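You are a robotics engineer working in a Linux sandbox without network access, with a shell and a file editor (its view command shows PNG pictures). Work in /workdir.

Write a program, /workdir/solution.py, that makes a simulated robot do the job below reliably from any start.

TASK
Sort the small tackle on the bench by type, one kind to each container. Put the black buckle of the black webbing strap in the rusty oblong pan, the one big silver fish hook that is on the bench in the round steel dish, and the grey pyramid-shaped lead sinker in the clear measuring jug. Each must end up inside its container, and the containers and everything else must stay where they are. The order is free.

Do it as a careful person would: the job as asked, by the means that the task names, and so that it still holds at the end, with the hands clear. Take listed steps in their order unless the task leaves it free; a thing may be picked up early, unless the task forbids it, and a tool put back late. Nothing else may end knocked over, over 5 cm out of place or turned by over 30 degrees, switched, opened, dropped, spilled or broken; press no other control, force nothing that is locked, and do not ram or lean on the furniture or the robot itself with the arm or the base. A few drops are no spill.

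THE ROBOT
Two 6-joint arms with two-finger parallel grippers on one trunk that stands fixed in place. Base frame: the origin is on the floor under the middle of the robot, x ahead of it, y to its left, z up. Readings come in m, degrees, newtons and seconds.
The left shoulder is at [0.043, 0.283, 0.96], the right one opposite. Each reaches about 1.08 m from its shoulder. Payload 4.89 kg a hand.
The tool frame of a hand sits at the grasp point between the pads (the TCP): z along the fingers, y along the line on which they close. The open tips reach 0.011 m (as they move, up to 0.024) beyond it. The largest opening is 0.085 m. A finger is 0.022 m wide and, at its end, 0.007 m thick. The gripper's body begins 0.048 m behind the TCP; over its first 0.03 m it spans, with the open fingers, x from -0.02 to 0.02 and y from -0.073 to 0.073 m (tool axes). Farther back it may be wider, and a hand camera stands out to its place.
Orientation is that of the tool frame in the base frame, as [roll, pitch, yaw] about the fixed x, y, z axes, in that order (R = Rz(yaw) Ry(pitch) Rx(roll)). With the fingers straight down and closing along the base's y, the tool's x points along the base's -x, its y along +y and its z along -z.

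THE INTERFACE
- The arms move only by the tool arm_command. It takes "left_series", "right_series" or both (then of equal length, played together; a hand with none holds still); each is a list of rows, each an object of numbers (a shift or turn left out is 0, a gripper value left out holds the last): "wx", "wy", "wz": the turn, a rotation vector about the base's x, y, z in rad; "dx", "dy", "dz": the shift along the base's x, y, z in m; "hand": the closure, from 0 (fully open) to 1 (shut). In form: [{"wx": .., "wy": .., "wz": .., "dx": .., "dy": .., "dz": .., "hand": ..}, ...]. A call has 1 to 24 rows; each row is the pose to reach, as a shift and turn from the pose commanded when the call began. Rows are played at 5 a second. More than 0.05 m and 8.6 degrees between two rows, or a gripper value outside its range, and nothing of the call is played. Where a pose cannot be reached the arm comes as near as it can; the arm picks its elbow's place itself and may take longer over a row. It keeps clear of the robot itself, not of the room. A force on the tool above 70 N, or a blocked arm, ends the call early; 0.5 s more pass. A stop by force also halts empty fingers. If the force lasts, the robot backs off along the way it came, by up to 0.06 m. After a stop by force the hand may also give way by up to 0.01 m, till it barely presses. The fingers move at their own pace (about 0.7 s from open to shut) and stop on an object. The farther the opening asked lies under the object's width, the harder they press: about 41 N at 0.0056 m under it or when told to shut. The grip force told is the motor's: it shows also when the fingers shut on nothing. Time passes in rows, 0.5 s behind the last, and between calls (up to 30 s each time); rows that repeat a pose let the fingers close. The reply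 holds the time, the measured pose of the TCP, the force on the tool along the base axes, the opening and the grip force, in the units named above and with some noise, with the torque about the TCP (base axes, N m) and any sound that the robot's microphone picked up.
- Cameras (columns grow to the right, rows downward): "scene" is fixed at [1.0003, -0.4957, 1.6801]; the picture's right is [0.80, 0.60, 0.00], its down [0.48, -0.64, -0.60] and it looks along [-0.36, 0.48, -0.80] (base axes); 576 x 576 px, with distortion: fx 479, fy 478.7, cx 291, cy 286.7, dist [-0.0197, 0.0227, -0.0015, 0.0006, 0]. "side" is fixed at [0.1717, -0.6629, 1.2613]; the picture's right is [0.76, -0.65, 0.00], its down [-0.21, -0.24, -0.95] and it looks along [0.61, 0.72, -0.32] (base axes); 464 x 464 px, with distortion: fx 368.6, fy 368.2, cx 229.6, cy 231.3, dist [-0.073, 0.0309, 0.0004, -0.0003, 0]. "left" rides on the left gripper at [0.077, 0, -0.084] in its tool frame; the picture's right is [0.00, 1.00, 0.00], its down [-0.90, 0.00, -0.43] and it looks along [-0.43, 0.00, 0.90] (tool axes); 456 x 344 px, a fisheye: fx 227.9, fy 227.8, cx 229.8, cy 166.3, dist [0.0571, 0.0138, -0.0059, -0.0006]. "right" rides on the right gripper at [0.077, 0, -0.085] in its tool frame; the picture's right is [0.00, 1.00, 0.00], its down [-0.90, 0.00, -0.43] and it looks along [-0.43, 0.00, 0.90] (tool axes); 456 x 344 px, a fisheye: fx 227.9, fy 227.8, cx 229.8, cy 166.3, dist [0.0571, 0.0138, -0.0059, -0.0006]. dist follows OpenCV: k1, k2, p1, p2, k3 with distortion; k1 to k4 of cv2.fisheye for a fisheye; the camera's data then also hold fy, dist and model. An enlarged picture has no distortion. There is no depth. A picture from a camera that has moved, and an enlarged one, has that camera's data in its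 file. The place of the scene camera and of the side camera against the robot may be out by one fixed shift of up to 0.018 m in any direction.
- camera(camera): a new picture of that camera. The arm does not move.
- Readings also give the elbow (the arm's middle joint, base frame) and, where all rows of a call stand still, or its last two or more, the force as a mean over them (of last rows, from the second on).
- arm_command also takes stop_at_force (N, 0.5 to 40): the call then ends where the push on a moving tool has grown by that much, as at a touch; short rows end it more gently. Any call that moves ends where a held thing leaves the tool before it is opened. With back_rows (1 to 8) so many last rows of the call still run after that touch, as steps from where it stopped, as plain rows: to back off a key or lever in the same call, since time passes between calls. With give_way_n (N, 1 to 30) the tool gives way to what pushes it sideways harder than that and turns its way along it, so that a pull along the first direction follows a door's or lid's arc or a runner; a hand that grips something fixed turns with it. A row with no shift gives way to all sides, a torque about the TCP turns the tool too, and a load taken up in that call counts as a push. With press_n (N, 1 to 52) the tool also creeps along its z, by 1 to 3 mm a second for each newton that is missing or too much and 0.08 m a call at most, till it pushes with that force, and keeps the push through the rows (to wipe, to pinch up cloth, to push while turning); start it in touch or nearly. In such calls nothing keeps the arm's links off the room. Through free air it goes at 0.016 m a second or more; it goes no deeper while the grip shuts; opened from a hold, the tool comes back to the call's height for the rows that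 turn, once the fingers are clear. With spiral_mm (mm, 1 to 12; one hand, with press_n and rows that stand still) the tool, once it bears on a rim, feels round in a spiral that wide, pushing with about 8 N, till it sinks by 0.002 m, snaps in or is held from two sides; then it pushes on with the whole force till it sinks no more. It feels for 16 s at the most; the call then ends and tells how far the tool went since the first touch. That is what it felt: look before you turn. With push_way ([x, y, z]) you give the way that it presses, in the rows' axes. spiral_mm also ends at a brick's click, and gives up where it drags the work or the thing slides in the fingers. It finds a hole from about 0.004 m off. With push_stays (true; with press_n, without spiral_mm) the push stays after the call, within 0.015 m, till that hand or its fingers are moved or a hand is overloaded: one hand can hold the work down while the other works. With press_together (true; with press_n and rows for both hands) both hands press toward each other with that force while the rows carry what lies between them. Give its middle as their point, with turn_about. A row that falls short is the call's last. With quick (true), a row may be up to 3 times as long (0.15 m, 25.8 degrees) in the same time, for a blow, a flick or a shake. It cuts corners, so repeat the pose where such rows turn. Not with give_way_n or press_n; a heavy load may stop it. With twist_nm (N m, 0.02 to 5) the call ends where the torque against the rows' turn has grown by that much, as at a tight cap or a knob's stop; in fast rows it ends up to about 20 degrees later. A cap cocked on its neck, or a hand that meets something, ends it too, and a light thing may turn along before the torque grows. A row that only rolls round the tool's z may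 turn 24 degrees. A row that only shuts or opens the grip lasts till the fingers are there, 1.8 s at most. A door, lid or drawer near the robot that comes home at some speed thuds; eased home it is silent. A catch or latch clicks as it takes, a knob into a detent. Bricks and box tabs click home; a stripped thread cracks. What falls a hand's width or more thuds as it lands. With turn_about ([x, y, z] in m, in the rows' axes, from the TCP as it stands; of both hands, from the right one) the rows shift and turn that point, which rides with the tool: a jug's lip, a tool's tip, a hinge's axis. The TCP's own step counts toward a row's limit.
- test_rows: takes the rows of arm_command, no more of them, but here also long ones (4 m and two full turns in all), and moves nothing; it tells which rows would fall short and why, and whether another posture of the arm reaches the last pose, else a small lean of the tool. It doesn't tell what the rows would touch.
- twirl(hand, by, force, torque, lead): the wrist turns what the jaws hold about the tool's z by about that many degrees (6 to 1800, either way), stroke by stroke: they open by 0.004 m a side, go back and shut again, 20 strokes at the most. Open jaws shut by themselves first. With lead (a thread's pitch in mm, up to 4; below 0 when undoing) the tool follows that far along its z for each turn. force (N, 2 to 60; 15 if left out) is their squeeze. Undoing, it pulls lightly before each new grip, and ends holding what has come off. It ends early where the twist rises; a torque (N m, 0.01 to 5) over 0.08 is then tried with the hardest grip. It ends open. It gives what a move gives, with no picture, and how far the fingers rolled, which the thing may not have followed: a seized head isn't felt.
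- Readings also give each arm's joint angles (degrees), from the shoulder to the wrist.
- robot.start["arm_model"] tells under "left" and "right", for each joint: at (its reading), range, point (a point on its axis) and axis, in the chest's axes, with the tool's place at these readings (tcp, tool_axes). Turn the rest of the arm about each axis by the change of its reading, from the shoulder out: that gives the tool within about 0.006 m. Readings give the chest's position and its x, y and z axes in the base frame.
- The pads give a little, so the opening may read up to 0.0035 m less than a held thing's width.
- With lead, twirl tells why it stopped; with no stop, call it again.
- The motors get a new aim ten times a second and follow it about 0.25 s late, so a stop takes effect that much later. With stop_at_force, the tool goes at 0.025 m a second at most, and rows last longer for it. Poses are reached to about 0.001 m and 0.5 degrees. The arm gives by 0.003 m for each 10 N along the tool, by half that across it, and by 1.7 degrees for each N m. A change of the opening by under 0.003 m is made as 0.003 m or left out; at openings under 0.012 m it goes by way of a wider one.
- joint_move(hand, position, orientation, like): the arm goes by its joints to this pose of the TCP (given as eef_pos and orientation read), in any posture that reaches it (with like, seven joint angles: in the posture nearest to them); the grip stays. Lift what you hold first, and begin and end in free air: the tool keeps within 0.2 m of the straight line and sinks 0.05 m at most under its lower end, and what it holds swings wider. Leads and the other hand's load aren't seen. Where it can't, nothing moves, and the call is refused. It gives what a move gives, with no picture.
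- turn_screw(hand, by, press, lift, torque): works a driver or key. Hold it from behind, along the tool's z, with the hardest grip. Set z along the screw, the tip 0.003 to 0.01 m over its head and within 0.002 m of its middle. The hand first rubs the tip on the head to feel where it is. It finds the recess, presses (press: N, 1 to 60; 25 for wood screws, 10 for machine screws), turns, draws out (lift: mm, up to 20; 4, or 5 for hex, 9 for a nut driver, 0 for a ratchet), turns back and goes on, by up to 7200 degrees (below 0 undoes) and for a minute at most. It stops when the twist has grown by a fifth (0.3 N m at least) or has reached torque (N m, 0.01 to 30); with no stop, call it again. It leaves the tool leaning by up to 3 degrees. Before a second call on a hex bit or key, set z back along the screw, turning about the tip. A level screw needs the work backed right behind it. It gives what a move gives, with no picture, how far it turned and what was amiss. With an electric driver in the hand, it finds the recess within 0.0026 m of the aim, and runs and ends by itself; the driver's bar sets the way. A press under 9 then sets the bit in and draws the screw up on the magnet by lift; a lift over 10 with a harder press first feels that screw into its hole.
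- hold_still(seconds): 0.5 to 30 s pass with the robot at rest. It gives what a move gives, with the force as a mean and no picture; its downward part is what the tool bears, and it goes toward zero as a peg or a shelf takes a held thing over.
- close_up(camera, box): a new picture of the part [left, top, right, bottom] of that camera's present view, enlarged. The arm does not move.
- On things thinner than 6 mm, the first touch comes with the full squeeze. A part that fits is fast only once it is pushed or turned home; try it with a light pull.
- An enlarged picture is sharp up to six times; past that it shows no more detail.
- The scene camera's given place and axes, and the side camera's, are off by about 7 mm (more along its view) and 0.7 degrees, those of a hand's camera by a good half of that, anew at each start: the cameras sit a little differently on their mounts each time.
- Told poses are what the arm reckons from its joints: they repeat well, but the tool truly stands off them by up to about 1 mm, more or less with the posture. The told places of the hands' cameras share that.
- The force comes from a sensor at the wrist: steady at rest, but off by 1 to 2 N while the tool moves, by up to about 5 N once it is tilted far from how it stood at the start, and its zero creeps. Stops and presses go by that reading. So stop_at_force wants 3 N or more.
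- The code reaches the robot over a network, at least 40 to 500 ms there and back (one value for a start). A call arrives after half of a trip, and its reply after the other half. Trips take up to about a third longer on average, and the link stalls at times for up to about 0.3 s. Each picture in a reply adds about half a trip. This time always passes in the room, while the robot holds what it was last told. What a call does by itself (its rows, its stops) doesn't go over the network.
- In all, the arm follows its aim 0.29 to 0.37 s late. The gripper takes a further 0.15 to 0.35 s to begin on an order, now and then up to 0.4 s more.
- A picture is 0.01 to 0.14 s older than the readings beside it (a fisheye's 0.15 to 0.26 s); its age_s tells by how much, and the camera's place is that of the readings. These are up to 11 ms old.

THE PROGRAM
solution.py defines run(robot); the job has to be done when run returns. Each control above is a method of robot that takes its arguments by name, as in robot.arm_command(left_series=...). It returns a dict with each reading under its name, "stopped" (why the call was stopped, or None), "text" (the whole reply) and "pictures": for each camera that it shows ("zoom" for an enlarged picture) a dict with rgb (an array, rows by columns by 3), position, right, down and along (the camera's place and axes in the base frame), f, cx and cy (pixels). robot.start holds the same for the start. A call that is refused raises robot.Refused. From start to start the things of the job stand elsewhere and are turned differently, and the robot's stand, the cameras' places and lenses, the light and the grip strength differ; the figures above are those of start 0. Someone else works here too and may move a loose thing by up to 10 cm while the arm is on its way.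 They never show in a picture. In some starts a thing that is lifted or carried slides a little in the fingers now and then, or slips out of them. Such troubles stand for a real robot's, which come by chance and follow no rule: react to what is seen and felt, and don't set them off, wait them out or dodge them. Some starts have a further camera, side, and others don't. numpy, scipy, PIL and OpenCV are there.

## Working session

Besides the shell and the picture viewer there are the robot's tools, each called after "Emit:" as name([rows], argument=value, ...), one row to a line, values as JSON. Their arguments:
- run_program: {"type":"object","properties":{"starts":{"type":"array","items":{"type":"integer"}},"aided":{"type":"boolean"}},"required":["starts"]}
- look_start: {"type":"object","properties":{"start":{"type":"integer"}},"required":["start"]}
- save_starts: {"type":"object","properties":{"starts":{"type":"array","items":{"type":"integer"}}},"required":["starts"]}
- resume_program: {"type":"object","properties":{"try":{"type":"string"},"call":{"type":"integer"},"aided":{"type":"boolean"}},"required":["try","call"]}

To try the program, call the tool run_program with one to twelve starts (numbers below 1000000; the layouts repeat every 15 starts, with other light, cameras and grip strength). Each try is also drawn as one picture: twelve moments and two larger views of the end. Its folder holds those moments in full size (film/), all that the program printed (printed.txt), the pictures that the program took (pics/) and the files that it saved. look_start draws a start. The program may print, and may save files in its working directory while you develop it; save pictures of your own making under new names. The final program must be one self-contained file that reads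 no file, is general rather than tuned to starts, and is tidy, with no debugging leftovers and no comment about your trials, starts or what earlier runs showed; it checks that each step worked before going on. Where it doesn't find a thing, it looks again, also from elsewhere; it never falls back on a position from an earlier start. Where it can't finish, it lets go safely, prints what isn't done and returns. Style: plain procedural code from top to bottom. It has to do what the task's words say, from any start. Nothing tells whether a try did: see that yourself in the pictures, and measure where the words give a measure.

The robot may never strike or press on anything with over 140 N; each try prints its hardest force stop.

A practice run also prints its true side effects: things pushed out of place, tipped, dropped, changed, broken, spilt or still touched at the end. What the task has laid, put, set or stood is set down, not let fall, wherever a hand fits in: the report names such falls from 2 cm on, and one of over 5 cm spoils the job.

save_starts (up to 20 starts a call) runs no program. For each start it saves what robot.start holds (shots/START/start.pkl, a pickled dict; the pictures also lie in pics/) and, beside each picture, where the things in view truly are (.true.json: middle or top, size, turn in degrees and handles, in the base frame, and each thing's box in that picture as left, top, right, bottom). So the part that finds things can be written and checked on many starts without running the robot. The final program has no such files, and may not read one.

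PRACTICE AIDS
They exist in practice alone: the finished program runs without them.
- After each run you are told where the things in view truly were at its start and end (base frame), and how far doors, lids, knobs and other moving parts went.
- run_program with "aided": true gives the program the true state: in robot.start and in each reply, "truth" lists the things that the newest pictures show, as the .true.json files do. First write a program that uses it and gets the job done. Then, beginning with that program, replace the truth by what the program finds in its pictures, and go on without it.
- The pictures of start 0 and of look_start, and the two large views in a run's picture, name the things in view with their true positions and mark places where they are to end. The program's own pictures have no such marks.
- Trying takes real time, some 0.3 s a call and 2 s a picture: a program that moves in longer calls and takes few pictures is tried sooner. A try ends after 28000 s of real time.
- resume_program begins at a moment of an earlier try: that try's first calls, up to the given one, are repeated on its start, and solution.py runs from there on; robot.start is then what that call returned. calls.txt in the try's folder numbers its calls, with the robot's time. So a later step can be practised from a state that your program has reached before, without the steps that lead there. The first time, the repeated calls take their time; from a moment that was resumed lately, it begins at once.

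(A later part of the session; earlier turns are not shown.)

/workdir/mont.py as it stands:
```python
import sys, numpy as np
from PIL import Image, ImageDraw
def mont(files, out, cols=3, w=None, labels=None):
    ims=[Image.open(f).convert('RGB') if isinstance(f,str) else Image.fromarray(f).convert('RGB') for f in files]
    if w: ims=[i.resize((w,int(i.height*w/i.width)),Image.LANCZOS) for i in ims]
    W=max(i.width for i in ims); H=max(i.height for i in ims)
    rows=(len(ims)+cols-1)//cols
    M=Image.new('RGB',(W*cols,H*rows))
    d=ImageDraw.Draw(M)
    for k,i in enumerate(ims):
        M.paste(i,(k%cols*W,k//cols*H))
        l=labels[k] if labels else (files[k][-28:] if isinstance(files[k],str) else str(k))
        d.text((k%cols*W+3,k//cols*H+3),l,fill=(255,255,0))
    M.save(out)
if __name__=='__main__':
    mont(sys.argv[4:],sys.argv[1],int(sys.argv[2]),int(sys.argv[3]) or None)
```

```bash
cd /workdir && sed -n 760,1100p main.py; cat build.py; cat devtail.py; cat ed.py
```

```text
    best, least = None, np.inf
    for (rank, (x, y, across, width)), askew, flip, tilt, aside in product(
            enumerate(shape['grips']), (0, -20, 20), (0, 180), tilts, (0, -0.006, 0.006)):
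        cost = rank + (abs(askew) + abs(tilt)) / 25 + flip / 600 + 100 * abs(aside)
        spot, width = placed(fit['pose'], (x / 1000, y / 1000, 0)), width / 1000 * fit['pose'][4]
        yaw = wrapped(wrapped(fit['pose'][3] + np.radians(across + askew), np.pi) + np.radians(flip), 2 * np.pi)
        if cost >= least or max(abs(yaw), abs(yaw - heading(hand, spot))) > 2.8:
            continue
        turn = pointing_down(hand, spot + 0.025 * UP, yaw) @ Rotation.from_euler('y', tilt, degrees=True).as_matrix()
        opening = min(width + 0.02 + abs(askew) / 2000, FULL_GAP)
        corner = 0.011 * np.sin(np.radians(tilt))
        tcp = spot + turn @ (aside + corner, 0, -fingertips(opening) - abs(corner) / 2)
        in_vain = sum(np.linalg.norm(tcp - old['tcp']) < 0.018 and abs(turn[:, 1] @ old['turn'][:, 1]) ** 8
                      for old in job['in vain'])
        crowded = crowding(near, tcp, turn, opening)
        cost += 300 * crowded + 2 * in_vain
        lean = np.arctan2(turn[:2, 2] @ unit(heading(hand, spot)), -turn[2, 2])
        if cost < least and (tilt == 0 or within_reach(hand, tcp - APPROACH * turn[:, 2], lean)):
            best, least = {'tcp': tcp, 'turn': turn, 'width': width, 'opening': opening, 'crowded': crowded}, cost
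    return best


def touch_down(job, hand, tcp, turn, opening):
    """Comes down along the fingers until they bear on something. True where that is near the place expected."""
    along = turn[:, 2]
    above = tcp - along * (tcp[2] - job['bench'] - 0.19) / along[2]
    set_gap(job, hand, opening)
    if (travel(job, hand, above, pointing_down(hand, above, yaw_of(turn))) and move(job, hand, tcp - APPROACH * along, turn)
            and move(job, hand, tcp - 0.016 * along, turn, 0.005, stop_at_force=4)):
        advance(job, hand, 0.032, 0.002, stop_at_force=4)
    return bool(job['now']['stopped']) and np.linalg.norm(pose_of(job, hand)[0] - tcp) < 0.017


def littered(job, grasp):
    """Whether something flat, such as the strap, lies where the fingers come down."""
    x, y, _ = np.abs((job['clutter'] - grasp['tcp']) @ grasp['turn']).T
    return ((x < 0.018) & (y > grasp['width'] / 2 + 0.008) & (y < grasp['opening'] / 2 + 0.008)).any()


def take(job, hand, grasp, shape):
    """Feels for the surface with open fingers, shuts them and eases the grip. True where they hold the thing."""
    width, opening = grasp['width'], grasp['opening']
    narrowest, widest = shape.get('gaps', (width - 0.008, width + 0.008))
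    if not touch_down(job, hand, grasp['tcp'], grasp['turn'], opening):
        return False
    # The tips reach further as the fingers shut, so the hand draws back first.
    spare = shape['spare'] + shape.get('headroom', 0) * littered(job, grasp)
    advance(job, hand, fingertips(opening) - max(fingertips(width) + spare, fingertips(narrowest) - 0.002), 0.02)
    set_gap(job, hand, narrowest - 0.001)
    if not (holding(job, hand) and narrowest < gap_of(job, hand) < widest):
        return False
    if gap_of(job, hand) > 0.015 and 'gaps' not in shape:
        set_gap(job, hand, gap_of(job, hand) - 0.002)
    return holding(job, hand)


def slide_out(job, hand, fit):
    """Slides a flat thing away from a wall under the shut fingertips. False where they have no room for that."""
    away = way_out(job, middle_of(fit))
    for outward, (x, y) in product((0, 0.007), fit['model']['flats']):
        tcp = placed(fit['pose'], (x / 1000, y / 1000, fit['model']['level'])) + outward * away + fingertips(0) * UP
        turn = pointing_down(hand, tcp, wrapped(np.arctan2(away[1], away[0]), np.pi))
        if crowding(standing_near(job, tcp), tcp, turn, 0) < 0.009:
            if touch_down(job, hand, tcp, turn, 0):
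                move(job, hand, pose_of(job, hand)[0] + SLIDE * away, turn, 0.006, press_n=6)
                fit['pose'][:3] += SLIDE * away
            return True
    return False


def look_closely(job, hand, thing, as_lump):
    """Looks at the thing once more just before it is gripped. False where it isn't seen at its place."""
    fit = job['found'][thing]
    spot = middle_of(fit)
    if as_lump or 'lump' in fit:
        return find_lump(job, list(views_round(job, spot, 0.1)), thing, around(spot, LUMPS[thing]['spread']))
    aside = 0.035 * wall_within(job, spot, 0.03) * way_out(job, spot)
    travel(job, hand, *view_pose(hand, spot + aside, 0.28, wrapped(fit['pose'][3], np.pi)))
    return find(job, [look(job, hand, NEAR)], thing, around(spot, 0.04))


def pick(job, hand, thing):
    """Grips the thing. Gives the load's middle in the tool's frame, its span and how low it may hang, or None.

    Close to a wall, a flat thing is slid into the open and the sinker is pinched out of there however it lies.
    Every third try in a row does without that, and takes the buckle by its strap.
    """
    failures = job['failures']
    job['failures'] += 1
    third = failures % 3 == 2
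    if not look_closely(job, hand, thing, third and thing == 'buckle') and not failures:
        return None
    fit = job['found'][thing]
    spot, grasp = middle_of(fit), choose_grasp(job, hand, fit)
    if not third and (grasp['crowded'] > 0.008 or (failures and wall_within(job, spot, 0.05))):
        if slide_out(job, hand, fit):
            return None
        if thing == 'sinker':
            x, y, _ = way_out(job, spot)
            fit = job['found'][thing] = lump_fit(job, thing, spot, [(0, 0, np.degrees(np.arctan2(y, x)), 48)])
            grasp = choose_grasp(job, hand, fit)
    if not take(job, hand, grasp, fit['model']):
        job['in vain'].append(grasp)
        set_gap(job, hand, grasp['opening'])
        return None
    job['failures'] = 0
    (tcp, turn), span = pose_of(job, hand), radius_of(MODELS[thing][0])
    if 'lump' in fit:
        return {'middle': np.zeros(3), 'span': span, 'droop': span * (thing == 'sinker')}
    return {'middle': (spot - tcp) @ turn, 'span': span, 'droop': 1.3 * span * abs(turn[2, 0])}


def back_off(job, hand, load):
    """Draws a load just gripped out from under any rim, so that lifting it can't catch there."""
    tcp, turn = pose_of(job, hand)
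    if not wall_within(job, tcp, load['span'] + 0.015) or any(lies_in(job, tcp, name) for name in CONTAINERS):
        return True
    return move(job, hand, tcp + 0.03 * way_out(job, tcp) + 0.005 * UP, turn, 0.01)


def table_points(hands):
    """A grid over the part of the work area that all these hands reach with ease."""
    grid = np.mgrid[WORK_AREA[0]:WORK_AREA[2]:0.02, WORK_AREA[1]:WORK_AREA[3]:0.02].reshape(2, -1).T
    return grid[np.all([reach(hand, grid) < UPRIGHT_REACH - 0.05 for hand in hands], axis=0)]


def route(job, hand, start, end, goal):
    """The point to pass between start and end that keeps a load most over bare wood."""
    points = obstacles(job, but=goal)
    berths = ((cKDTree(points[:, :2]), 0.06), (cKDTree(points[points[:, 2] > job['bench'] + 0.02, :2]), 0.11))
    passes = np.r_[[(start + end) / 2], table_points([hand])]
    cost = 0.02 * (np.arange(len(passes)) > 0)
    for point, (tree, berth) in product((start, end), berths):
        free = tree.query(np.linspace(point, passes, 20), distance_upper_bound=berth)[0]
        cost += np.linalg.norm(passes - point, axis=1) * (0.5 + 4 * np.clip(1 - free / berth, 0, 1).mean(0))
    return passes[cost.argmin()]


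def clear_height(job, hand, spot, yaw, span):
    """The lowest height at which the hand and its load pass over the spot."""
    near = standing_near(job, spot)
    for z in job['bench'] + np.arange(CARRY_HEIGHT, TRAVEL_HEIGHT, 0.005):
        tcp = np.r_[spot[:2], z]
        if crowding(near, tcp - 0.004 * UP, pointing_down(hand, tcp, yaw), gap_of(job, hand) + 0.02, span + 0.01) <= 0:
            break
    return z


def carry(job, hand, spot, yaw, load, goal=None):
    """Carries the load to the spot, as low as the things on the way allow. True where it is still held there."""
    tcp, turn = pose_of(job, hand)
    start = tcp - 0.03 * turn[:, 2]
    corners = [start[:2], route(job, hand, start[:2], spot[:2], goal), spot[:2]]
    way = [point for a, b in zip(corners, corners[1:])
           for point in np.linspace(a, b, 1 + int(np.linalg.norm(b - a) / 0.034), endpoint=False)] + corners[2:]
    yaws = np.linspace(yaw_of(turn), yaw, len(way))
    heights = maximum_filter1d([clear_height(job, hand, *step, load['span']) for step in zip(way, yaws)], 3)
    if goal:
        outline = outline_of(job['found'][goal])
        near = cKDTree(outline[:, :2]).query(way)[0] < 0.15
        heights[near] = np.maximum(heights[near], max(outline[:, 2].max() + OVER_RIM, spot[2]))
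    points = np.c_[way + way[-1:], [*heights, max(spot[2], job['bench'] + CARRY_HEIGHT)]] + load['droop'] * UP
    poses = [(point, pointing_down(hand, point, angle)) for point, angle in zip(points, [*yaws, yaw])]
    return follow(job, hand, [(start, turn)] + poses, 0.035) and holding(job, hand)


def lower(job, hand, spot, surface, yaw):
    """Lowers the load until it bears on something. True where that was near the surface expected."""
    move_over(job, hand, spot, surface + 0.005, yaw, 0.0035, stop_at_force=3)
    return pose_of(job, hand)[0][2] < surface + 0.042


def barest_patch(job):
    """The middle of the barest patch of the bench that both hands reach."""
    spots = table_points(ARM_BASE)
    return np.r_[spots[cKDTree(obstacles(job)[:, :2]).query(spots)[0].argmax()], job['bench']]


def set_down(job, hand, load):
    spot = barest_patch(job)
    if carry(job, hand, spot, 0, load):
        lower(job, hand, spot, job['bench'], 0)


def withdraw(job, hand):
    if pose_of(job, hand)[0][2] < job['bench'] + 0.14:
        advance(job, hand, -0.07, 0.02)


def let_go(job, hand):
    set_gap(job, hand, max(gap_of(job, hand) + 0.01, 0.032))
    withdraw(job, hand)


def release_pose(job, hand, container, load):
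    """Where the TCP lets go in the container, and the yaw at which the gripper has most room there."""
    fit = job['found'][container]
    start, facing = pose_of(job, hand)
    near, spot = standing_near(job, fit['pose']), fit['pose'][:3] + fit['model']['release'] * UP
    if container == 'pan':
        # At the pan's far end the buckle draws most of its strap in after it.
        spot[:2] += 0.04 * unit(fit['pose'][3]) * np.sign(unit(fit['pose'][3]) @ (spot - start)[:2])
    options = []
    for yaw in np.radians(np.arange(-95, 96, 5)):
        turn = pointing_down(hand, spot, yaw)
        tcp = spot if container == 'jug' else spot - (turn @ load['middle']) * (1, 1, 0)
        cost = crowding(near, tcp, turn, gap_of(job, hand) + 0.03) + 0.002 * abs(yaw - yaw_of(facing))
        options.append((cost, tcp, yaw))
    return min(options, key=lambda option: option[0])[1:]


def enter_jug(job, hand, load):
    """Makes sure from above that the jug is there, and dips the load into it as deep as the hand fits."""
    for sightings in range(3):
        tcp, yaw = release_pose(job, hand, 'jug', load)
        dip = load['span'] * abs(pointing_down(hand, tcp + 0.08 * UP, yaw)[2, 0])
        above = outline_of(job['found']['jug'])[:, 2].max() + OVER_RIM + dip
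        if not carry(job, hand, np.r_[tcp[:2], above], yaw, load, 'jug'):
            return False
        if still_there(job, look(job, hand, WIDE), 'jug') or sightings == 2:
            tcp[:2] = job['found']['jug']['pose'][:2]
            return (move_over(job, hand, tcp, above + load['droop'] - 0.005, yaw)
                    and move_over(job, hand, tcp, tcp[2], yaw, 0.004, stop_at_force=3))
        if not (move(job, hand, *view_pose(hand, tcp * (1, 1, 0) + job['bench'] * UP, 0.42, yaw), 0.035)
                and find(job, [look(job, hand, WIDE)], 'jug', around(tcp, 0.14))):
            break
    return False


def place(job, hand, thing, container, load):
    """Carries the load into the container. False where it is lost on the way or the container can't be entered."""
    if container == 'jug':
        return enter_jug(job, hand, load)
    tcp, yaw = release_pose(job, hand, container, load)
    if 'lump' in job['found'][thing]:
        # The buckle may hang anywhere below the grip, so the whole strap is lifted.
        there = (rise(job, hand, tcp[2] + STRAP_LIFT) and move_over(job, hand, tcp, tcp[2] + STRAP_LIFT, yaw, 0.02)
                 and move_over(job, hand, tcp, job['bench'] + 0.1, yaw, 0.02))
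    else:
        there = carry(job, hand, tcp, yaw, load, container)
    return there and lower(job, hand, tcp, job['bench'] + job['found'][container]['model']['floor'], yaw)


def transfer(job, thing, container):
    """Takes the thing into its container, or into the open for the other hand or a better grip to take over."""
    goal, spot = job['found'][container], middle_of(job['found'][thing])
    hand = min(ARM_BASE, key=lambda hand: max(reach(hand, goal['pose']), reach(hand, spot) + 0.04)
               + max(reach(hand, spot), UPRIGHT_REACH) * 100)
    load = pick(job, hand, thing)
    if load is None:
        withdraw(job, hand)
        return
    fit = job['found'][thing]
    in_reach = hand == nearer_hand(goal['pose']) or reach(hand, goal['pose']) < goal['model']['reach']
    ready = in_reach and ('lump' not in fit or np.linalg.norm(pose_of(job, hand)[0] - barest_patch(job)) < 0.07)
    job['put in'][thing] = back_off(job, hand, load) and ready and place(job, hand, thing, container, load)
    if not job['put in'][thing] and holding(job, hand):
        set_down(job, hand, load)
    tcp, turn = pose_of(job, hand)
    fit['pose'][:2] += (tcp + turn @ load['middle'] - middle_of(fit))[:2]
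    let_go(job, hand)


def is_in(job, thing, container):
    return thing in job['found'] and lies_in(job, middle_of(job['found'][thing]), container)


def put_away(job, thing, container):
    """Brings the thing into its container, and says how that ended."""
    misses = retakes = job['failures'] = 0
    for _ in range(ATTEMPTS):
        if not locate(job, container) and not locate(job, container):
            return f'Not done: the {container} for the {thing} is not found.'
        put_in = job['put in'].get(thing) and is_in(job, thing, container)
        if put_in:
            seen = look_again(job, thing, lumps=container == 'pan' and 'lump' in job['found'][thing])
        else:
            seen = locate(job, thing)
        if is_in(job, thing, container):
            if not seen:
                return f'The {thing} left the hand in the {container}, but is not made out there.'
            # A buckle that got away at the pan's rim has left its strap outside, and is drawn further in.
            if put_in or container != 'pan' or retakes == 2:
                return f'The {thing} lies in the {container}.'
            retakes += 1
        if seen:
            transfer(job, thing, container)
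        else:
            misses += 1
            if misses == 2:
                return f'Not done: the {thing} is not found.'
    return f'Not done: the {thing} could not be brought into the {container}.'


def run(robot):
    job = {'robot': robot, 'now': robot.start, 'bench': ROUGH_BENCH_HEIGHT, 'warmth': {}, 'found': {}, 'surveys': 0,
           'in vain': [], 'put in': {}}
    outcome = {thing: f'Not done: the {thing} is not in the {container}.' for thing, container in JOBS}
    try:
        if first_survey(job) or first_survey(job):
            for thing, container in 2 * JOBS:
                outcome[thing] = put_away(job, thing, container)
    except robot.Refused as refusal:
        print('The robot refused a command:', refusal)
    for hand in ARM_BASE:
        if holding(job, hand):
            set_down(job, hand, {'span': 0.05, 'droop': 0.02})
            let_go(job, hand)
        park(job, hand)
    print('\n'.join(outcome.values()))
import sys
s = open('main.py').read()
if len(sys.argv) > 1: s += open('devtail.py').read().replace('__DROPS__', sys.argv[1])
open('solution.py', 'w').write(s)
compile(s, 'solution.py', 'exec')


# ---- development wrapper ----
import pickle, time, traceback
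DEV = {'log': [], 'views': [], 'brief': []}
DROPS = __DROPS__
def _log(*a):
    DEV['log'].append(' '.join(str(x) for x in a)); open('log.txt', 'w').write('\n'.join(DEV['log']))
def _wrap(name, after=None, before=None):
    f = globals()[name]
    def g(*a, **k):
        if before: before(*a, **k)
        r = f(*a, **k)
        if after: after(r, *a, **k)
        return r
    globals()[name] = g
def _state(job, hand):
    n = job['now']
    return f"{hand} t={n['clock']} p={np.round(np.array(n[hand+'_eef_pos'])-job['bench']*UP,4)} o={n[hand+'_orientation']} F={n[hand+'_ft_force']} gap={n[hand+'_finger_gap']} gf={n[hand+'_gripper_force']} stop={n['stopped']}"
def _snap(r, job, hand, box):
    r['truth'] = DEV.get('truth'); r['id'] = len(DEV['views']); DEV['views'].append(r); _log('  picture', r['id'])
def _adj(r, job, view): DEV['views'][view['id']] = r
def _find(r, job, views, name, area, *a):
    f = job['found'].get(name)
    _log('FIND', name, [v['id'] for v in views], np.round(area, 2), r and (f"{np.round(f['pose']-np.r_[0, 0, job['bench'], 0, 0, 0], 4)} m{merit(f):.2f} {np.round(f['parts'], 2)} {np.round(f['tones'], 2)}"))
    if not r: DEV['brief'].append('no-' + name[0])
_wrap('still_there', lambda r, job, view, name: _find(r, job, [view], name, [0]))
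_wrap('choose_grasp', lambda r, job, hand, fit: _log('GRASP', np.round(r['tcp'], 3), np.round(Rotation.from_matrix(r['turn']).as_euler('xyz', degrees=True)), round(r['width'], 3)))
def _step(name):
    def after(r, job, *a):
        _log(name.upper(), [x for x in a if isinstance(x, str)], r if isinstance(r, (bool, np.bool_, str, type(None))) else 'ok')
        if name in ('pick',) and (r is None or r is False or r is np.False_): DEV['brief'].append('miss')
    return after
def _moved(r, job, hand, poses, *a, **k):
    target = poses[-1][0]
    if len(poses) > 2: _log('   way', np.round([p[0][2] - job['bench'] for p in poses], 3))
    _log('   move', _state(job, hand), 'off=%.1f' % (1000*np.linalg.norm(pose_of(job, hand)[0]-target)), k or '')
    if 'left the tool' in str(job['now']['stopped']): DEV['brief'].append('SLIP')
_wrap('snapshot', _snap); _wrap('adjusted', _adj); _wrap('find', _find); _wrap('follow', _moved)
_wrap('set_gap', lambda r, job, hand, gap: _log('   grip', _state(job, hand)))
for _n in ('pick', 'place', 'set_down', 'put_away', 'lower', 'first_survey'): _wrap(_n, _step(_n))
_wrap('first_survey', lambda r, job: (DEV.update(job=job), _log('bench', job['bench'], job['warmth'])))
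_wrap('find_lump', lambda r, job, views, name, area: r and (_log('LUMP', name, [v['id'] for v in views], np.round(job['found'][name]['pose'][:2], 3), np.round(job['found'][name]['model']['grips'])[:, :3].tolist()), DEV['brief'].append('lump')))
class _Proxy:
    def __init__(s, robot): s.r = robot; s.start = robot.start; s.Refused = robot.Refused; s.close_up = s._close
    def _close(s, **k):
        r = s.r.close_up(**k); DEV['truth'] = r.get('truth'); return r
    def arm_command(s, **k):
        key = [x for x in k if x.endswith('_series')][0]
        if DEV.get('drop') and len(k[key]) > 5:
            (lo, hi), thing, gap, here, outline = DEV.pop('drop'); rows = k[key]
            rng = np.random.default_rng(len(DEV['log']) + int(gap * 1e5)); d = rng.uniform(lo, hi) / 1000
            A = np.array([[r[c] for c in ROW] for r in rows]); t = np.arange(2, len(rows) - 1, 0.05)
            F = np.array([np.interp(t, np.arange(len(rows)), c) for c in A.T]).T
            hull = cv2.convexHull(np.float32(outline[:, :2]))
            dist = np.array([-cv2.pointPolygonTest(hull, tuple(map(float, p)), True) for p in (here + F[:, :3])[:, :2]])
            i = np.argmax(dist < d); row = dict(zip(ROW, F[i].tolist()))
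            s.r.arm_command(**{key: rows[:int(t[i]) + 1][:22] + [row, row]})
            r = s.r.arm_command(**{key: [{'hand': 1 - (gap + 0.008) / FULL_GAP}]})
            _log('DROPPED', thing, round(d * 1000), len(rows)); DEV['brief'].append('DROP-' + thing[0])
            return dict(r, stopped='dropped')
        return s.r.arm_command(**k)
def _before_place(job, hand, thing, container, *a):
    if DROPS.get(thing) and not (thing == 'buckle' and 'lump' in job['found'][thing]):
        DEV['drop'] = (DROPS[thing].pop(0), thing, gap_of(job, hand), pose_of(job, hand)[0], outline_of(job['found'][container]))
_wrap('littered', lambda r, *a: _log('littered', r))
_wrap('slide_out', lambda r, *a: (_log('SLIDE', r), r and DEV['brief'].append('slide')))
if DROPS.get('only'): JOBS = tuple(j for j in JOBS if j[0] in DROPS['only'])
_wrap('place', lambda *a: DEV.pop('drop', None), _before_place)
_run = run
def run(robot):
    np.set_printoptions(suppress=True, linewidth=250)
    t = time.process_time()
    try: _run(_Proxy(robot))
    except Exception: print(traceback.format_exc()[-900:]); _log(traceback.format_exc())
    job = DEV.get('job', {})
    pickle.dump({'views': DEV['views'], 'job': {k: v for k, v in job.items() if k not in ('robot', 'now')}}, open('views.pkl', 'wb'))
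    from itertools import groupby
    print(' '.join(k + (f'*{n}' if n > 1 else '') for k, n in ((k, len(list(g))) for k, g in groupby(DEV['brief'])))[:500], 'cpu %.0f' % (time.process_time() - t))
def edit(path, *pairs):
    s = open(path).read()
    for a, b in zip(pairs[::2], pairs[1::2]):
        assert s.count(a) == 1, (s.count(a), a)
        s = s.replace(a, b)
    open(path, 'w').write(s)
def between(path, start, end, new):
    s = open(path).read()
    a = s.index(start); b = s.index(end, a) if end else len(s)
    open(path, 'w').write(s[:a] + new + s[b:])
```

```bash
cd /workdir && cat t_z.py; cat dv.py; cat story.py; ls; ls tries | tail -30
```

```text
from t_y import *
from multiprocessing import Pool
def mk():
    sq = np.array([(1, 1, 1), (-1, 1, 1), (-1, -1, 1), (1, -1, 1), (1, 1, 1)])
    base, top = sq*(10.3,10.3,0.5), sq*(2.8,2.8,39)
    parts=[base[:3], base[2:]]+[[base[i],top[i],top[i+1],top[i+2],base[i+2]] for i in (0,1)]
    return model(parts, arc(7,0,360,18), level=0.0, cell=0.0006, turns=range(0,90,10), sizes=(1.03,), free=[0,1,3], least=.5, tones=((-9,-0.7),(0.1,0.1)))
S=mk(); U=pickle.load(open('tmp/U.pkl','rb'))
def best(views, area, z, n=8): return sorted([refine(views,S,q,S['free']) for q in candidates(views,S,area,z,n)], key=lambda r:-merit(r))
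def tip(r,v):
    t=tones_of(v['rgb'])[...,0]; px=project(v,placed(r['pose'],np.array([(x,y,39) for x in (-1.8,1.8) for y in (-1.8,1.8)])/1000))
    return np.mean(sample(t,px[None,:,::-1]))-v['wood'][0]-r['tones'][0]
def pos(u):
    R=best([u['v']],u['area'],u['bench']); g=[r for r in R if np.linalg.norm(r['pose'][:2]-u['t'][:2])<0.006]; b=[r for r in R if np.linalg.norm(r['pose'][:2]-u['t'][:2])>0.012]
    return f"{u['v']['id']}: "+(f"{merit(g[0]):.2f} {g[0]['parts'].round(1)} tip{tip(g[0],u['v']):.1f}" if g else '-')+f" /{merit(b[0]):.2f}"
def neg(d):
    views=regrade(d)
    singles=[(best([v],around(v['position'],0.14),d['bench']+z)[0],v) for v in views for z in (0,0.06)]
    r,v=max(singles,key=lambda x:merit(x[0])); return f"{merit(best(views,WORK_AREA,d['bench'],16)[0]):.2f} {merit(r):.2f} {r['pose'][:2].round(2)} tip{tip(r,v):.1f}"
if __name__=='__main__':
    cv2.setNumThreads(0)
    with Pool(2) as p: print(' | '.join(p.map(pos,U))); print(' | '.join(p.map(neg,P)))
import pickle, sys, numpy as np, cv2
from main import *
from mont import mont
np.set_printoptions(suppress=True, linewidth=220, precision=3)
def load(run):
    D = pickle.load(open(f'runs/{run}/views.pkl', 'rb')); return D['views'], D['job']
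def draw(v, fits=()):
    im = v['rgb'].copy()
    for f in fits:
        if f:
            for p in project(v, placed(f['pose'], f['model']['points'][:, ::3])).reshape(-1, 2): cv2.circle(im, (int(round(p[0])), int(round(p[1]))), 1, (0, 255, 0), -1)
    return im
def allfits(job, views, name, area, rise=0, count=5):
    R = [refine(views, s, q, s['free'] + [2]*(len(views) > 1 and 'grip' in s)) for s in MODELS[name] for q in candidates(views, s, area, job['bench']+rise, count)]
    return sorted(R, key=lambda r: -r['parts'].mean())
def desc(r): return f"{r['pose']} m{merit(r):.2f} parts{r['parts']} seen{r['seen']} t{r['tones']}"
if __name__ == '__main__':
    ims, lab = [], []
    for a in sys.argv[3:]:
        if '_' in a: V, job = load(a); run = a
        else: ims.append(V[int(a)]['rgb']); lab.append(run + ' ' + a)
    mont(ims, 'tmp/a.png', int(sys.argv[1]), int(sys.argv[2]), lab)
from dv import *
import re
NAMES = {'hook': 'big fishing hook', 'sinker': 'small lead pyramid sinker', 'buckle': 'strap buckle'}
run = sys.argv[1]; V, job = load(run); L = open(f'runs/{run}/log.txt').read().split('\n')
want = sys.argv[2:] or list(NAMES); out = []; cur = None; last = None; lastp = ''
def mm(x): return ','.join(str(int(round(float(a) * 1000))) for a in x)
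for l in L:
    m = re.match(r'(FIND|LUMP) (hook|sinker|buckle) \[([\d, ]+)\] \[([^\]]*)\] (.*)', l)
    if l.startswith('   move'):
        lastp = mm(re.search(r'p=\[([^\]]*)\]', l).group(1).split())
        if cur in want and 'left the tool' in l: out.append(f'SLIP@{lastp}\n')
        if cur in want and 'force on the tool' in l: out.append('touch' + lastp.split(',')[-1])
    if m:
        cur = m.group(2); ids = [int(i) for i in m.group(3).split(',')]
        if cur not in want: continue
        t = [t for i in ids for t in V[i].get('truth') or [] if t['name'] == NAMES[cur]]
        if t and (last is None or np.linalg.norm(np.array(t[0]['centre']) - last) > 0.006):
            last = np.array(t[0]['centre']); out.append(f"<T {mm(last - job['bench'] * UP)} t{t[0]['tilt']}>")
        if m.group(1) == 'LUMP': out.append(f'L{ids[0]}:{mm(m.group(4).split())}')
        elif m.group(5) == 'False': out.append(f'x{ids[0]}')
        else:
            q = re.match(r'\[([^\]]*)\] (m\S+)', m.group(5)); p = q.group(1).split()
            out.append(f"{ids[0]}:{mm(p[:3] if float(p[2]) > 0.01 else p[:2])}{q.group(2).replace('m0', 'm')}")
    elif cur in want:
        if l.startswith('DROPPED'): out.append(f'DROP@{lastp}\n')
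        elif l.startswith('PICK'): out.append('GOT' if l.endswith('ok') else 'miss;')
        elif l.startswith('SLIDE True'): out.append('slide')
        elif l.startswith('GRASP'): out.append('G' + re.sub(r'[ .]+', ' ', l.split('] [')[1].split(']')[0]).strip().replace(' ', '/') + 'w' + l.split('.')[-1])
        elif l.startswith('PLACE') and l.endswith('True'): out.append('PLACED\n')
        elif l.startswith('SET_DOWN'): out.append('setdown\n')
        elif l.startswith('PUT_AWAY'): out.append('END\n')
s = ' '.join(out); s = re.sub(r'(x\d+)( x\d+)+ (x\d+)', r'\1..\3', s); print(run, s)
aided2.py
base_aided.py
brief.sh
build.py
collect.py
collect2.py
data.py
devtail.py
dv.py
e1.py
e10.py
e2.py
e3.py
e4.py
e5.py
e6.py
e7.py
e8.py
e9.py
ed.py
exp1.py
main.py
main_old1.py
main_old2.py
main_old3.py
main_old4.py
mont.py
pics
runs
seg.sh
shots
solution.py
start0
story.py
t_all.py
t_cal.py
t_d.py
t_find.py
t_h.py
t_j.py
t_k.py
t_l.py
t_m.py
t_mos.py
t_n.py
t_p.py
t_q.py
t_r.py
t_s.py
t_shape.py
t_sv.py
t_u.py
t_v.py
t_w.py
t_x.py
t_y.py
t_z.py
tmp
vision.pyls: cannot access 'tries': No such file or directory
```

```bash
cd /workdir && diff main_old4.py main.py; python build.py '{}' && echo built
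```

```text
17,18c17,18
< LUMPS = {'sinker': {'areas': (0.00015, 0.0011), 'slack': 0.016, 'spread': 0.04},
<          'buckle': {'areas': (0.0006, 0.006), 'slack': 0.03, 'spread': 0.16}}
---
> LUMPS = {'sinker': {'areas': (0.00015, 0.0011), 'spread': 0.04, 'gaps': (0.005, 0.06), 'spare': 0.001},
>          'buckle': {'areas': (0.0006, 0.006), 'spread': 0.16, 'gaps': (0, 0.04), 'spare': -0.0012}}
78c78
<                  least=0.45, tones=((-9, -0.95), (9, -0.08)), middle=0.021, slack=0.008, spare=-0.0012,
---
>                  least=0.45, tones=((-9, -0.95), (9, -0.08)), middle=0.021, spare=-0.0012,
88,89c88,89
<                  least=0.54, tones=((-9, -0.95), (9, -0.15)), middle=0.012, slack=0.008, spare=0.001, headroom=0.005,
<                  flats=(), grips=((2.5, 0, 0, 19), (19, 0, 90, 49)))
---
>                  least=0.54, tones=((-9, -0.95), (9, -0.15)), middle=0.012, spare=0.001, headroom=0.005,
>                  flats=(), grips=((2.5, 0, 0, 19),))
102c102
<                  least=0.26 if face_up else 0.55, tones=((-9, -0.95), (0.4, -0.15)), middle=0, slack=0.008, spare=-0.001,
---
>                  least=0.26 if face_up else 0.55, tones=((-9, -0.95), (0.4, -0.15)), middle=0, spare=-0.001,
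447c447,448
<     job['clutter'], job['others'] = points, points[(floor | tall)[taken] | np.all(apart, axis=0)]
---
>     job['clutter'] = np.r_[points, points[tall[taken]] - TALL / 2 * UP]
>     job['others'] = points[(floor | tall)[taken] | np.all(apart, axis=0)]
450,451c451,458
< def lump_fit(job, name, points, thickness):
<     """A fit for a lump of no known shape, to be gripped across any of its thickest places."""
---
> def lump_fit(job, name, spot, grips):
>     """A fit for a thing of which no more is known than where to grip it."""
>     shape = dict(LUMPS[name], grips=grips, flats=())
>     return {'model': shape, 'pose': np.r_[spot[:2], job['bench'], 0, 1, 1], 'lump': True}
> 
> 
> def lump_grips(points, thickness):
>     """The thickest place of a lump, and grips across this and its other thick places."""
459,461c466
<     grips.append((0, 0, grips[0][2] + 90, 20))
<     shape = dict(LUMPS[name], grips=grips, flats=(), spare=-0.0012)
<     return {'model': shape, 'pose': np.r_[middle, job['bench'], 0, 1, 1], 'lump': True}
---
>     return middle, grips + [(0, 0, grips[0][2] + 90, 20)]
478c483
<             job['found'][name] = lump_fit(job, name, grid[lump], distance_transform_edt(lump)[lump])
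---
>             job['found'][name] = lump_fit(job, name, *lump_grips(grid[lump], distance_transform_edt(lump)[lump]))
764c769
<         opening = min(width + shape['slack'] + 0.012 + abs(askew) / 2000, FULL_GAP)
---
>         opening = min(width + 0.02 + abs(askew) / 2000, FULL_GAP)
796a802
>     narrowest, widest = shape.get('gaps', (width - 0.008, width + 0.008))
798a805
>     # The tips reach further as the fingers shut, so the hand draws back first.
800,802c807,809
<     advance(job, hand, fingertips(opening) - fingertips(width) - spare, 0.02)
<     set_gap(job, hand, width - shape['slack'] - 0.001)
<     if not (holding(job, hand) and abs(gap_of(job, hand) - width) < shape['slack']):
---
>     advance(job, hand, fingertips(opening) - max(fingertips(width) + spare, fingertips(narrowest) - 0.002), 0.02)
>     set_gap(job, hand, narrowest - 0.001)
>     if not (holding(job, hand) and narrowest < gap_of(job, hand) < widest):
804,805c811,812
<     if gap_of(job, hand) > 0.015:
<         set_gap(job, hand, gap_of(job, hand) - shape['slack'] / 4)
---
>     if gap_of(job, hand) > 0.015 and 'gaps' not in shape:
>         set_gap(job, hand, gap_of(job, hand) - 0.002)
822a830,840
> def look_closely(job, hand, thing, as_lump):
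>     """Looks at the thing once more just before it is gripped. False where it isn't seen at its place."""
>     fit = job['found'][thing]
>     spot = middle_of(fit)
>     if as_lump or 'lump' in fit:
>         return find_lump(job, list(views_round(job, spot, 0.1)), thing, around(spot, LUMPS[thing]['spread']))
>     aside = 0.035 * wall_within(job, spot, 0.03) * way_out(job, spot)
>     travel(job, hand, *view_pose(hand, spot + aside, 0.28, wrapped(fit['pose'][3], np.pi)))
>     return find(job, [look(job, hand, NEAR)], thing, around(spot, 0.04))
> 
> 
824c842
<     """Looks at the thing once more and grips it. Gives where the load's middle is in the tool's frame, or None.
---
>     """Grips the thing. Gives the load's middle in the tool's frame, its span and how low it may hang, or None.
826c844,845
<     After failures it tries by turns to slide the thing into the open and to take it as a mere lump.
---
>     Close to a wall, a flat thing is slid into the open and the sinker is pinched out of there however it lies.
>     Every third try in a row does without that, and takes the buckle by its strap.
828c847
<     fit, failures = job['found'][thing], job['failures']
---
>     failures = job['failures']
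830,837c849,850
<     spot = middle_of(fit)
<     if 'lump' in fit or (failures % 3 == 2 and thing in LUMPS):
<         seen = find_lump(job, list(views_round(job, spot, 0.1)), thing, around(spot, LUMPS[thing]['spread']))
<     else:
<         aside = 0.035 * wall_within(job, spot, 0.03) * way_out(job, spot)
<         travel(job, hand, *view_pose(hand, spot + aside, 0.28, wrapped(fit['pose'][3], np.pi)))
<         seen = find(job, [look(job, hand, NEAR)], thing, around(spot, 0.04))
<     if not seen and not failures:
---
>     third = failures % 3 == 2
>     if not look_closely(job, hand, thing, third and thing == 'buckle') and not failures:
840,843c853,860
<     grasp = choose_grasp(job, hand, fit)
<     cramped = grasp['crowded'] > 0.008 or (failures and wall_within(job, middle_of(fit), 0.05))
<     if cramped and failures % 3 != 2 and slide_out(job, hand, fit):
<         return None
---
>     spot, grasp = middle_of(fit), choose_grasp(job, hand, fit)
>     if not third and (grasp['crowded'] > 0.008 or (failures and wall_within(job, spot, 0.05))):
>         if slide_out(job, hand, fit):
>             return None
>         if thing == 'sinker':
>             x, y, _ = way_out(job, spot)
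>             fit = job['found'][thing] = lump_fit(job, thing, spot, [(0, 0, np.degrees(np.arctan2(y, x)), 48)])
>             grasp = choose_grasp(job, hand, fit)
849,850c866,869
<     tcp, turn = pose_of(job, hand)
<     return np.zeros(3) if 'lump' in fit else (middle_of(fit) - tcp) @ turn
---
>     (tcp, turn), span = pose_of(job, hand), radius_of(MODELS[thing][0])
>     if 'lump' in fit:
>         return {'middle': np.zeros(3), 'span': span, 'droop': span * (thing == 'sinker')}
>     return {'middle': (spot - tcp) @ turn, 'span': span, 'droop': 1.3 * span * abs(turn[2, 0])}
853c872
< def back_off(job, hand, span):
---
> def back_off(job, hand, load):
856c875
<     if not wall_within(job, tcp, span + 0.015) or any(lies_in(job, tcp, name) for name in CONTAINERS):
---
>     if not wall_within(job, tcp, load['span'] + 0.015) or any(lies_in(job, tcp, name) for name in CONTAINERS):
889c908
< def carry(job, hand, spot, yaw, span, goal=None):
---
> def carry(job, hand, spot, yaw, load, goal=None):
897c916
<     heights = maximum_filter1d([clear_height(job, hand, point, angle, span) for point, angle in zip(way, yaws)], 3)
---
>     heights = maximum_filter1d([clear_height(job, hand, *step, load['span']) for step in zip(way, yaws)], 3)
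901,902c920,921
<         heights[near] = np.maximum(heights[near], outline[:, 2].max() + OVER_RIM)
<     points = [*np.c_[way, heights], np.r_[spot[:2], max(spot[2], job['bench'] + CARRY_HEIGHT)]]
---
>         heights[near] = np.maximum(heights[near], max(outline[:, 2].max() + OVER_RIM, spot[2]))
>     points = np.c_[way + way[-1:], [*heights, max(spot[2], job['bench'] + CARRY_HEIGHT)]] + load['droop'] * UP
919c938
< def set_down(job, hand, span):
---
> def set_down(job, hand, load):
921c940
<     if carry(job, hand, spot, 0, span):
---
>     if carry(job, hand, spot, 0, load):
946c965
<         tcp = spot if container == 'jug' else spot - (turn @ load) * (1, 1, 0)
---
>         tcp = spot if container == 'jug' else spot - (turn @ load['middle']) * (1, 1, 0)
952c971
< def enter_jug(job, hand, load, span):
---
> def enter_jug(job, hand, load):
956,957c975,977
<         above = outline_of(job['found']['jug'])[:, 2].max() + OVER_RIM
<         if not carry(job, hand, np.r_[tcp[:2], above], yaw, span, 'jug'):
---
>         dip = load['span'] * abs(pointing_down(hand, tcp + 0.08 * UP, yaw)[2, 0])
>         above = outline_of(job['found']['jug'])[:, 2].max() + OVER_RIM + dip
>         if not carry(job, hand, np.r_[tcp[:2], above], yaw, load, 'jug'):
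961c981
<             return (move_over(job, hand, tcp, above - 0.005, yaw)
---
>             return (move_over(job, hand, tcp, above + load['droop'] - 0.005, yaw)
969c989
< def place(job, hand, thing, container, load, span):
---
> def place(job, hand, thing, container, load):
972c992
<         return enter_jug(job, hand, load, span)
---
>         return enter_jug(job, hand, load)
975,977c995,996
<         # The buckle may hang anywhere below the grip, so the whole strap is lifted, and only from out in the open.
<         there = (np.linalg.norm(pose_of(job, hand)[0] - barest_patch(job)) < 0.07
<                  and rise(job, hand, tcp[2] + STRAP_LIFT) and move_over(job, hand, tcp, tcp[2] + STRAP_LIFT, yaw, 0.02)
---
>         # The buckle may hang anywhere below the grip, so the whole strap is lifted.
>         there = (rise(job, hand, tcp[2] + STRAP_LIFT) and move_over(job, hand, tcp, tcp[2] + STRAP_LIFT, yaw, 0.02)
980c999
<         there = carry(job, hand, tcp, yaw, span, container)
---
>         there = carry(job, hand, tcp, yaw, load, container)
985c1004
<     """Takes the thing into its container, or to where the other hand can take over."""
---
>     """Takes the thing into its container, or into the open for the other hand or a better grip to take over."""
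993c1012
<     span = radius_of(MODELS[thing][0])
---
>     fit = job['found'][thing]
995c1014,1015
<     job['put in'][thing] = back_off(job, hand, span) and in_reach and place(job, hand, thing, container, load, span)
---
>     ready = in_reach and ('lump' not in fit or np.linalg.norm(pose_of(job, hand)[0] - barest_patch(job)) < 0.07)
>     job['put in'][thing] = back_off(job, hand, load) and ready and place(job, hand, thing, container, load)
997,999c1017,1019
<         set_down(job, hand, span)
<     fit, (tcp, turn) = job['found'][thing], pose_of(job, hand)
<     fit['pose'][:2] += (tcp + turn @ load - middle_of(fit))[:2]
---
>         set_down(job, hand, load)
>     tcp, turn = pose_of(job, hand)
>     fit['pose'][:2] += (tcp + turn @ load['middle'] - middle_of(fit))[:2]
1046c1066
<             set_down(job, hand, 0.05)
---
>             set_down(job, hand, {'span': 0.05, 'droop': 0.02})
built
```

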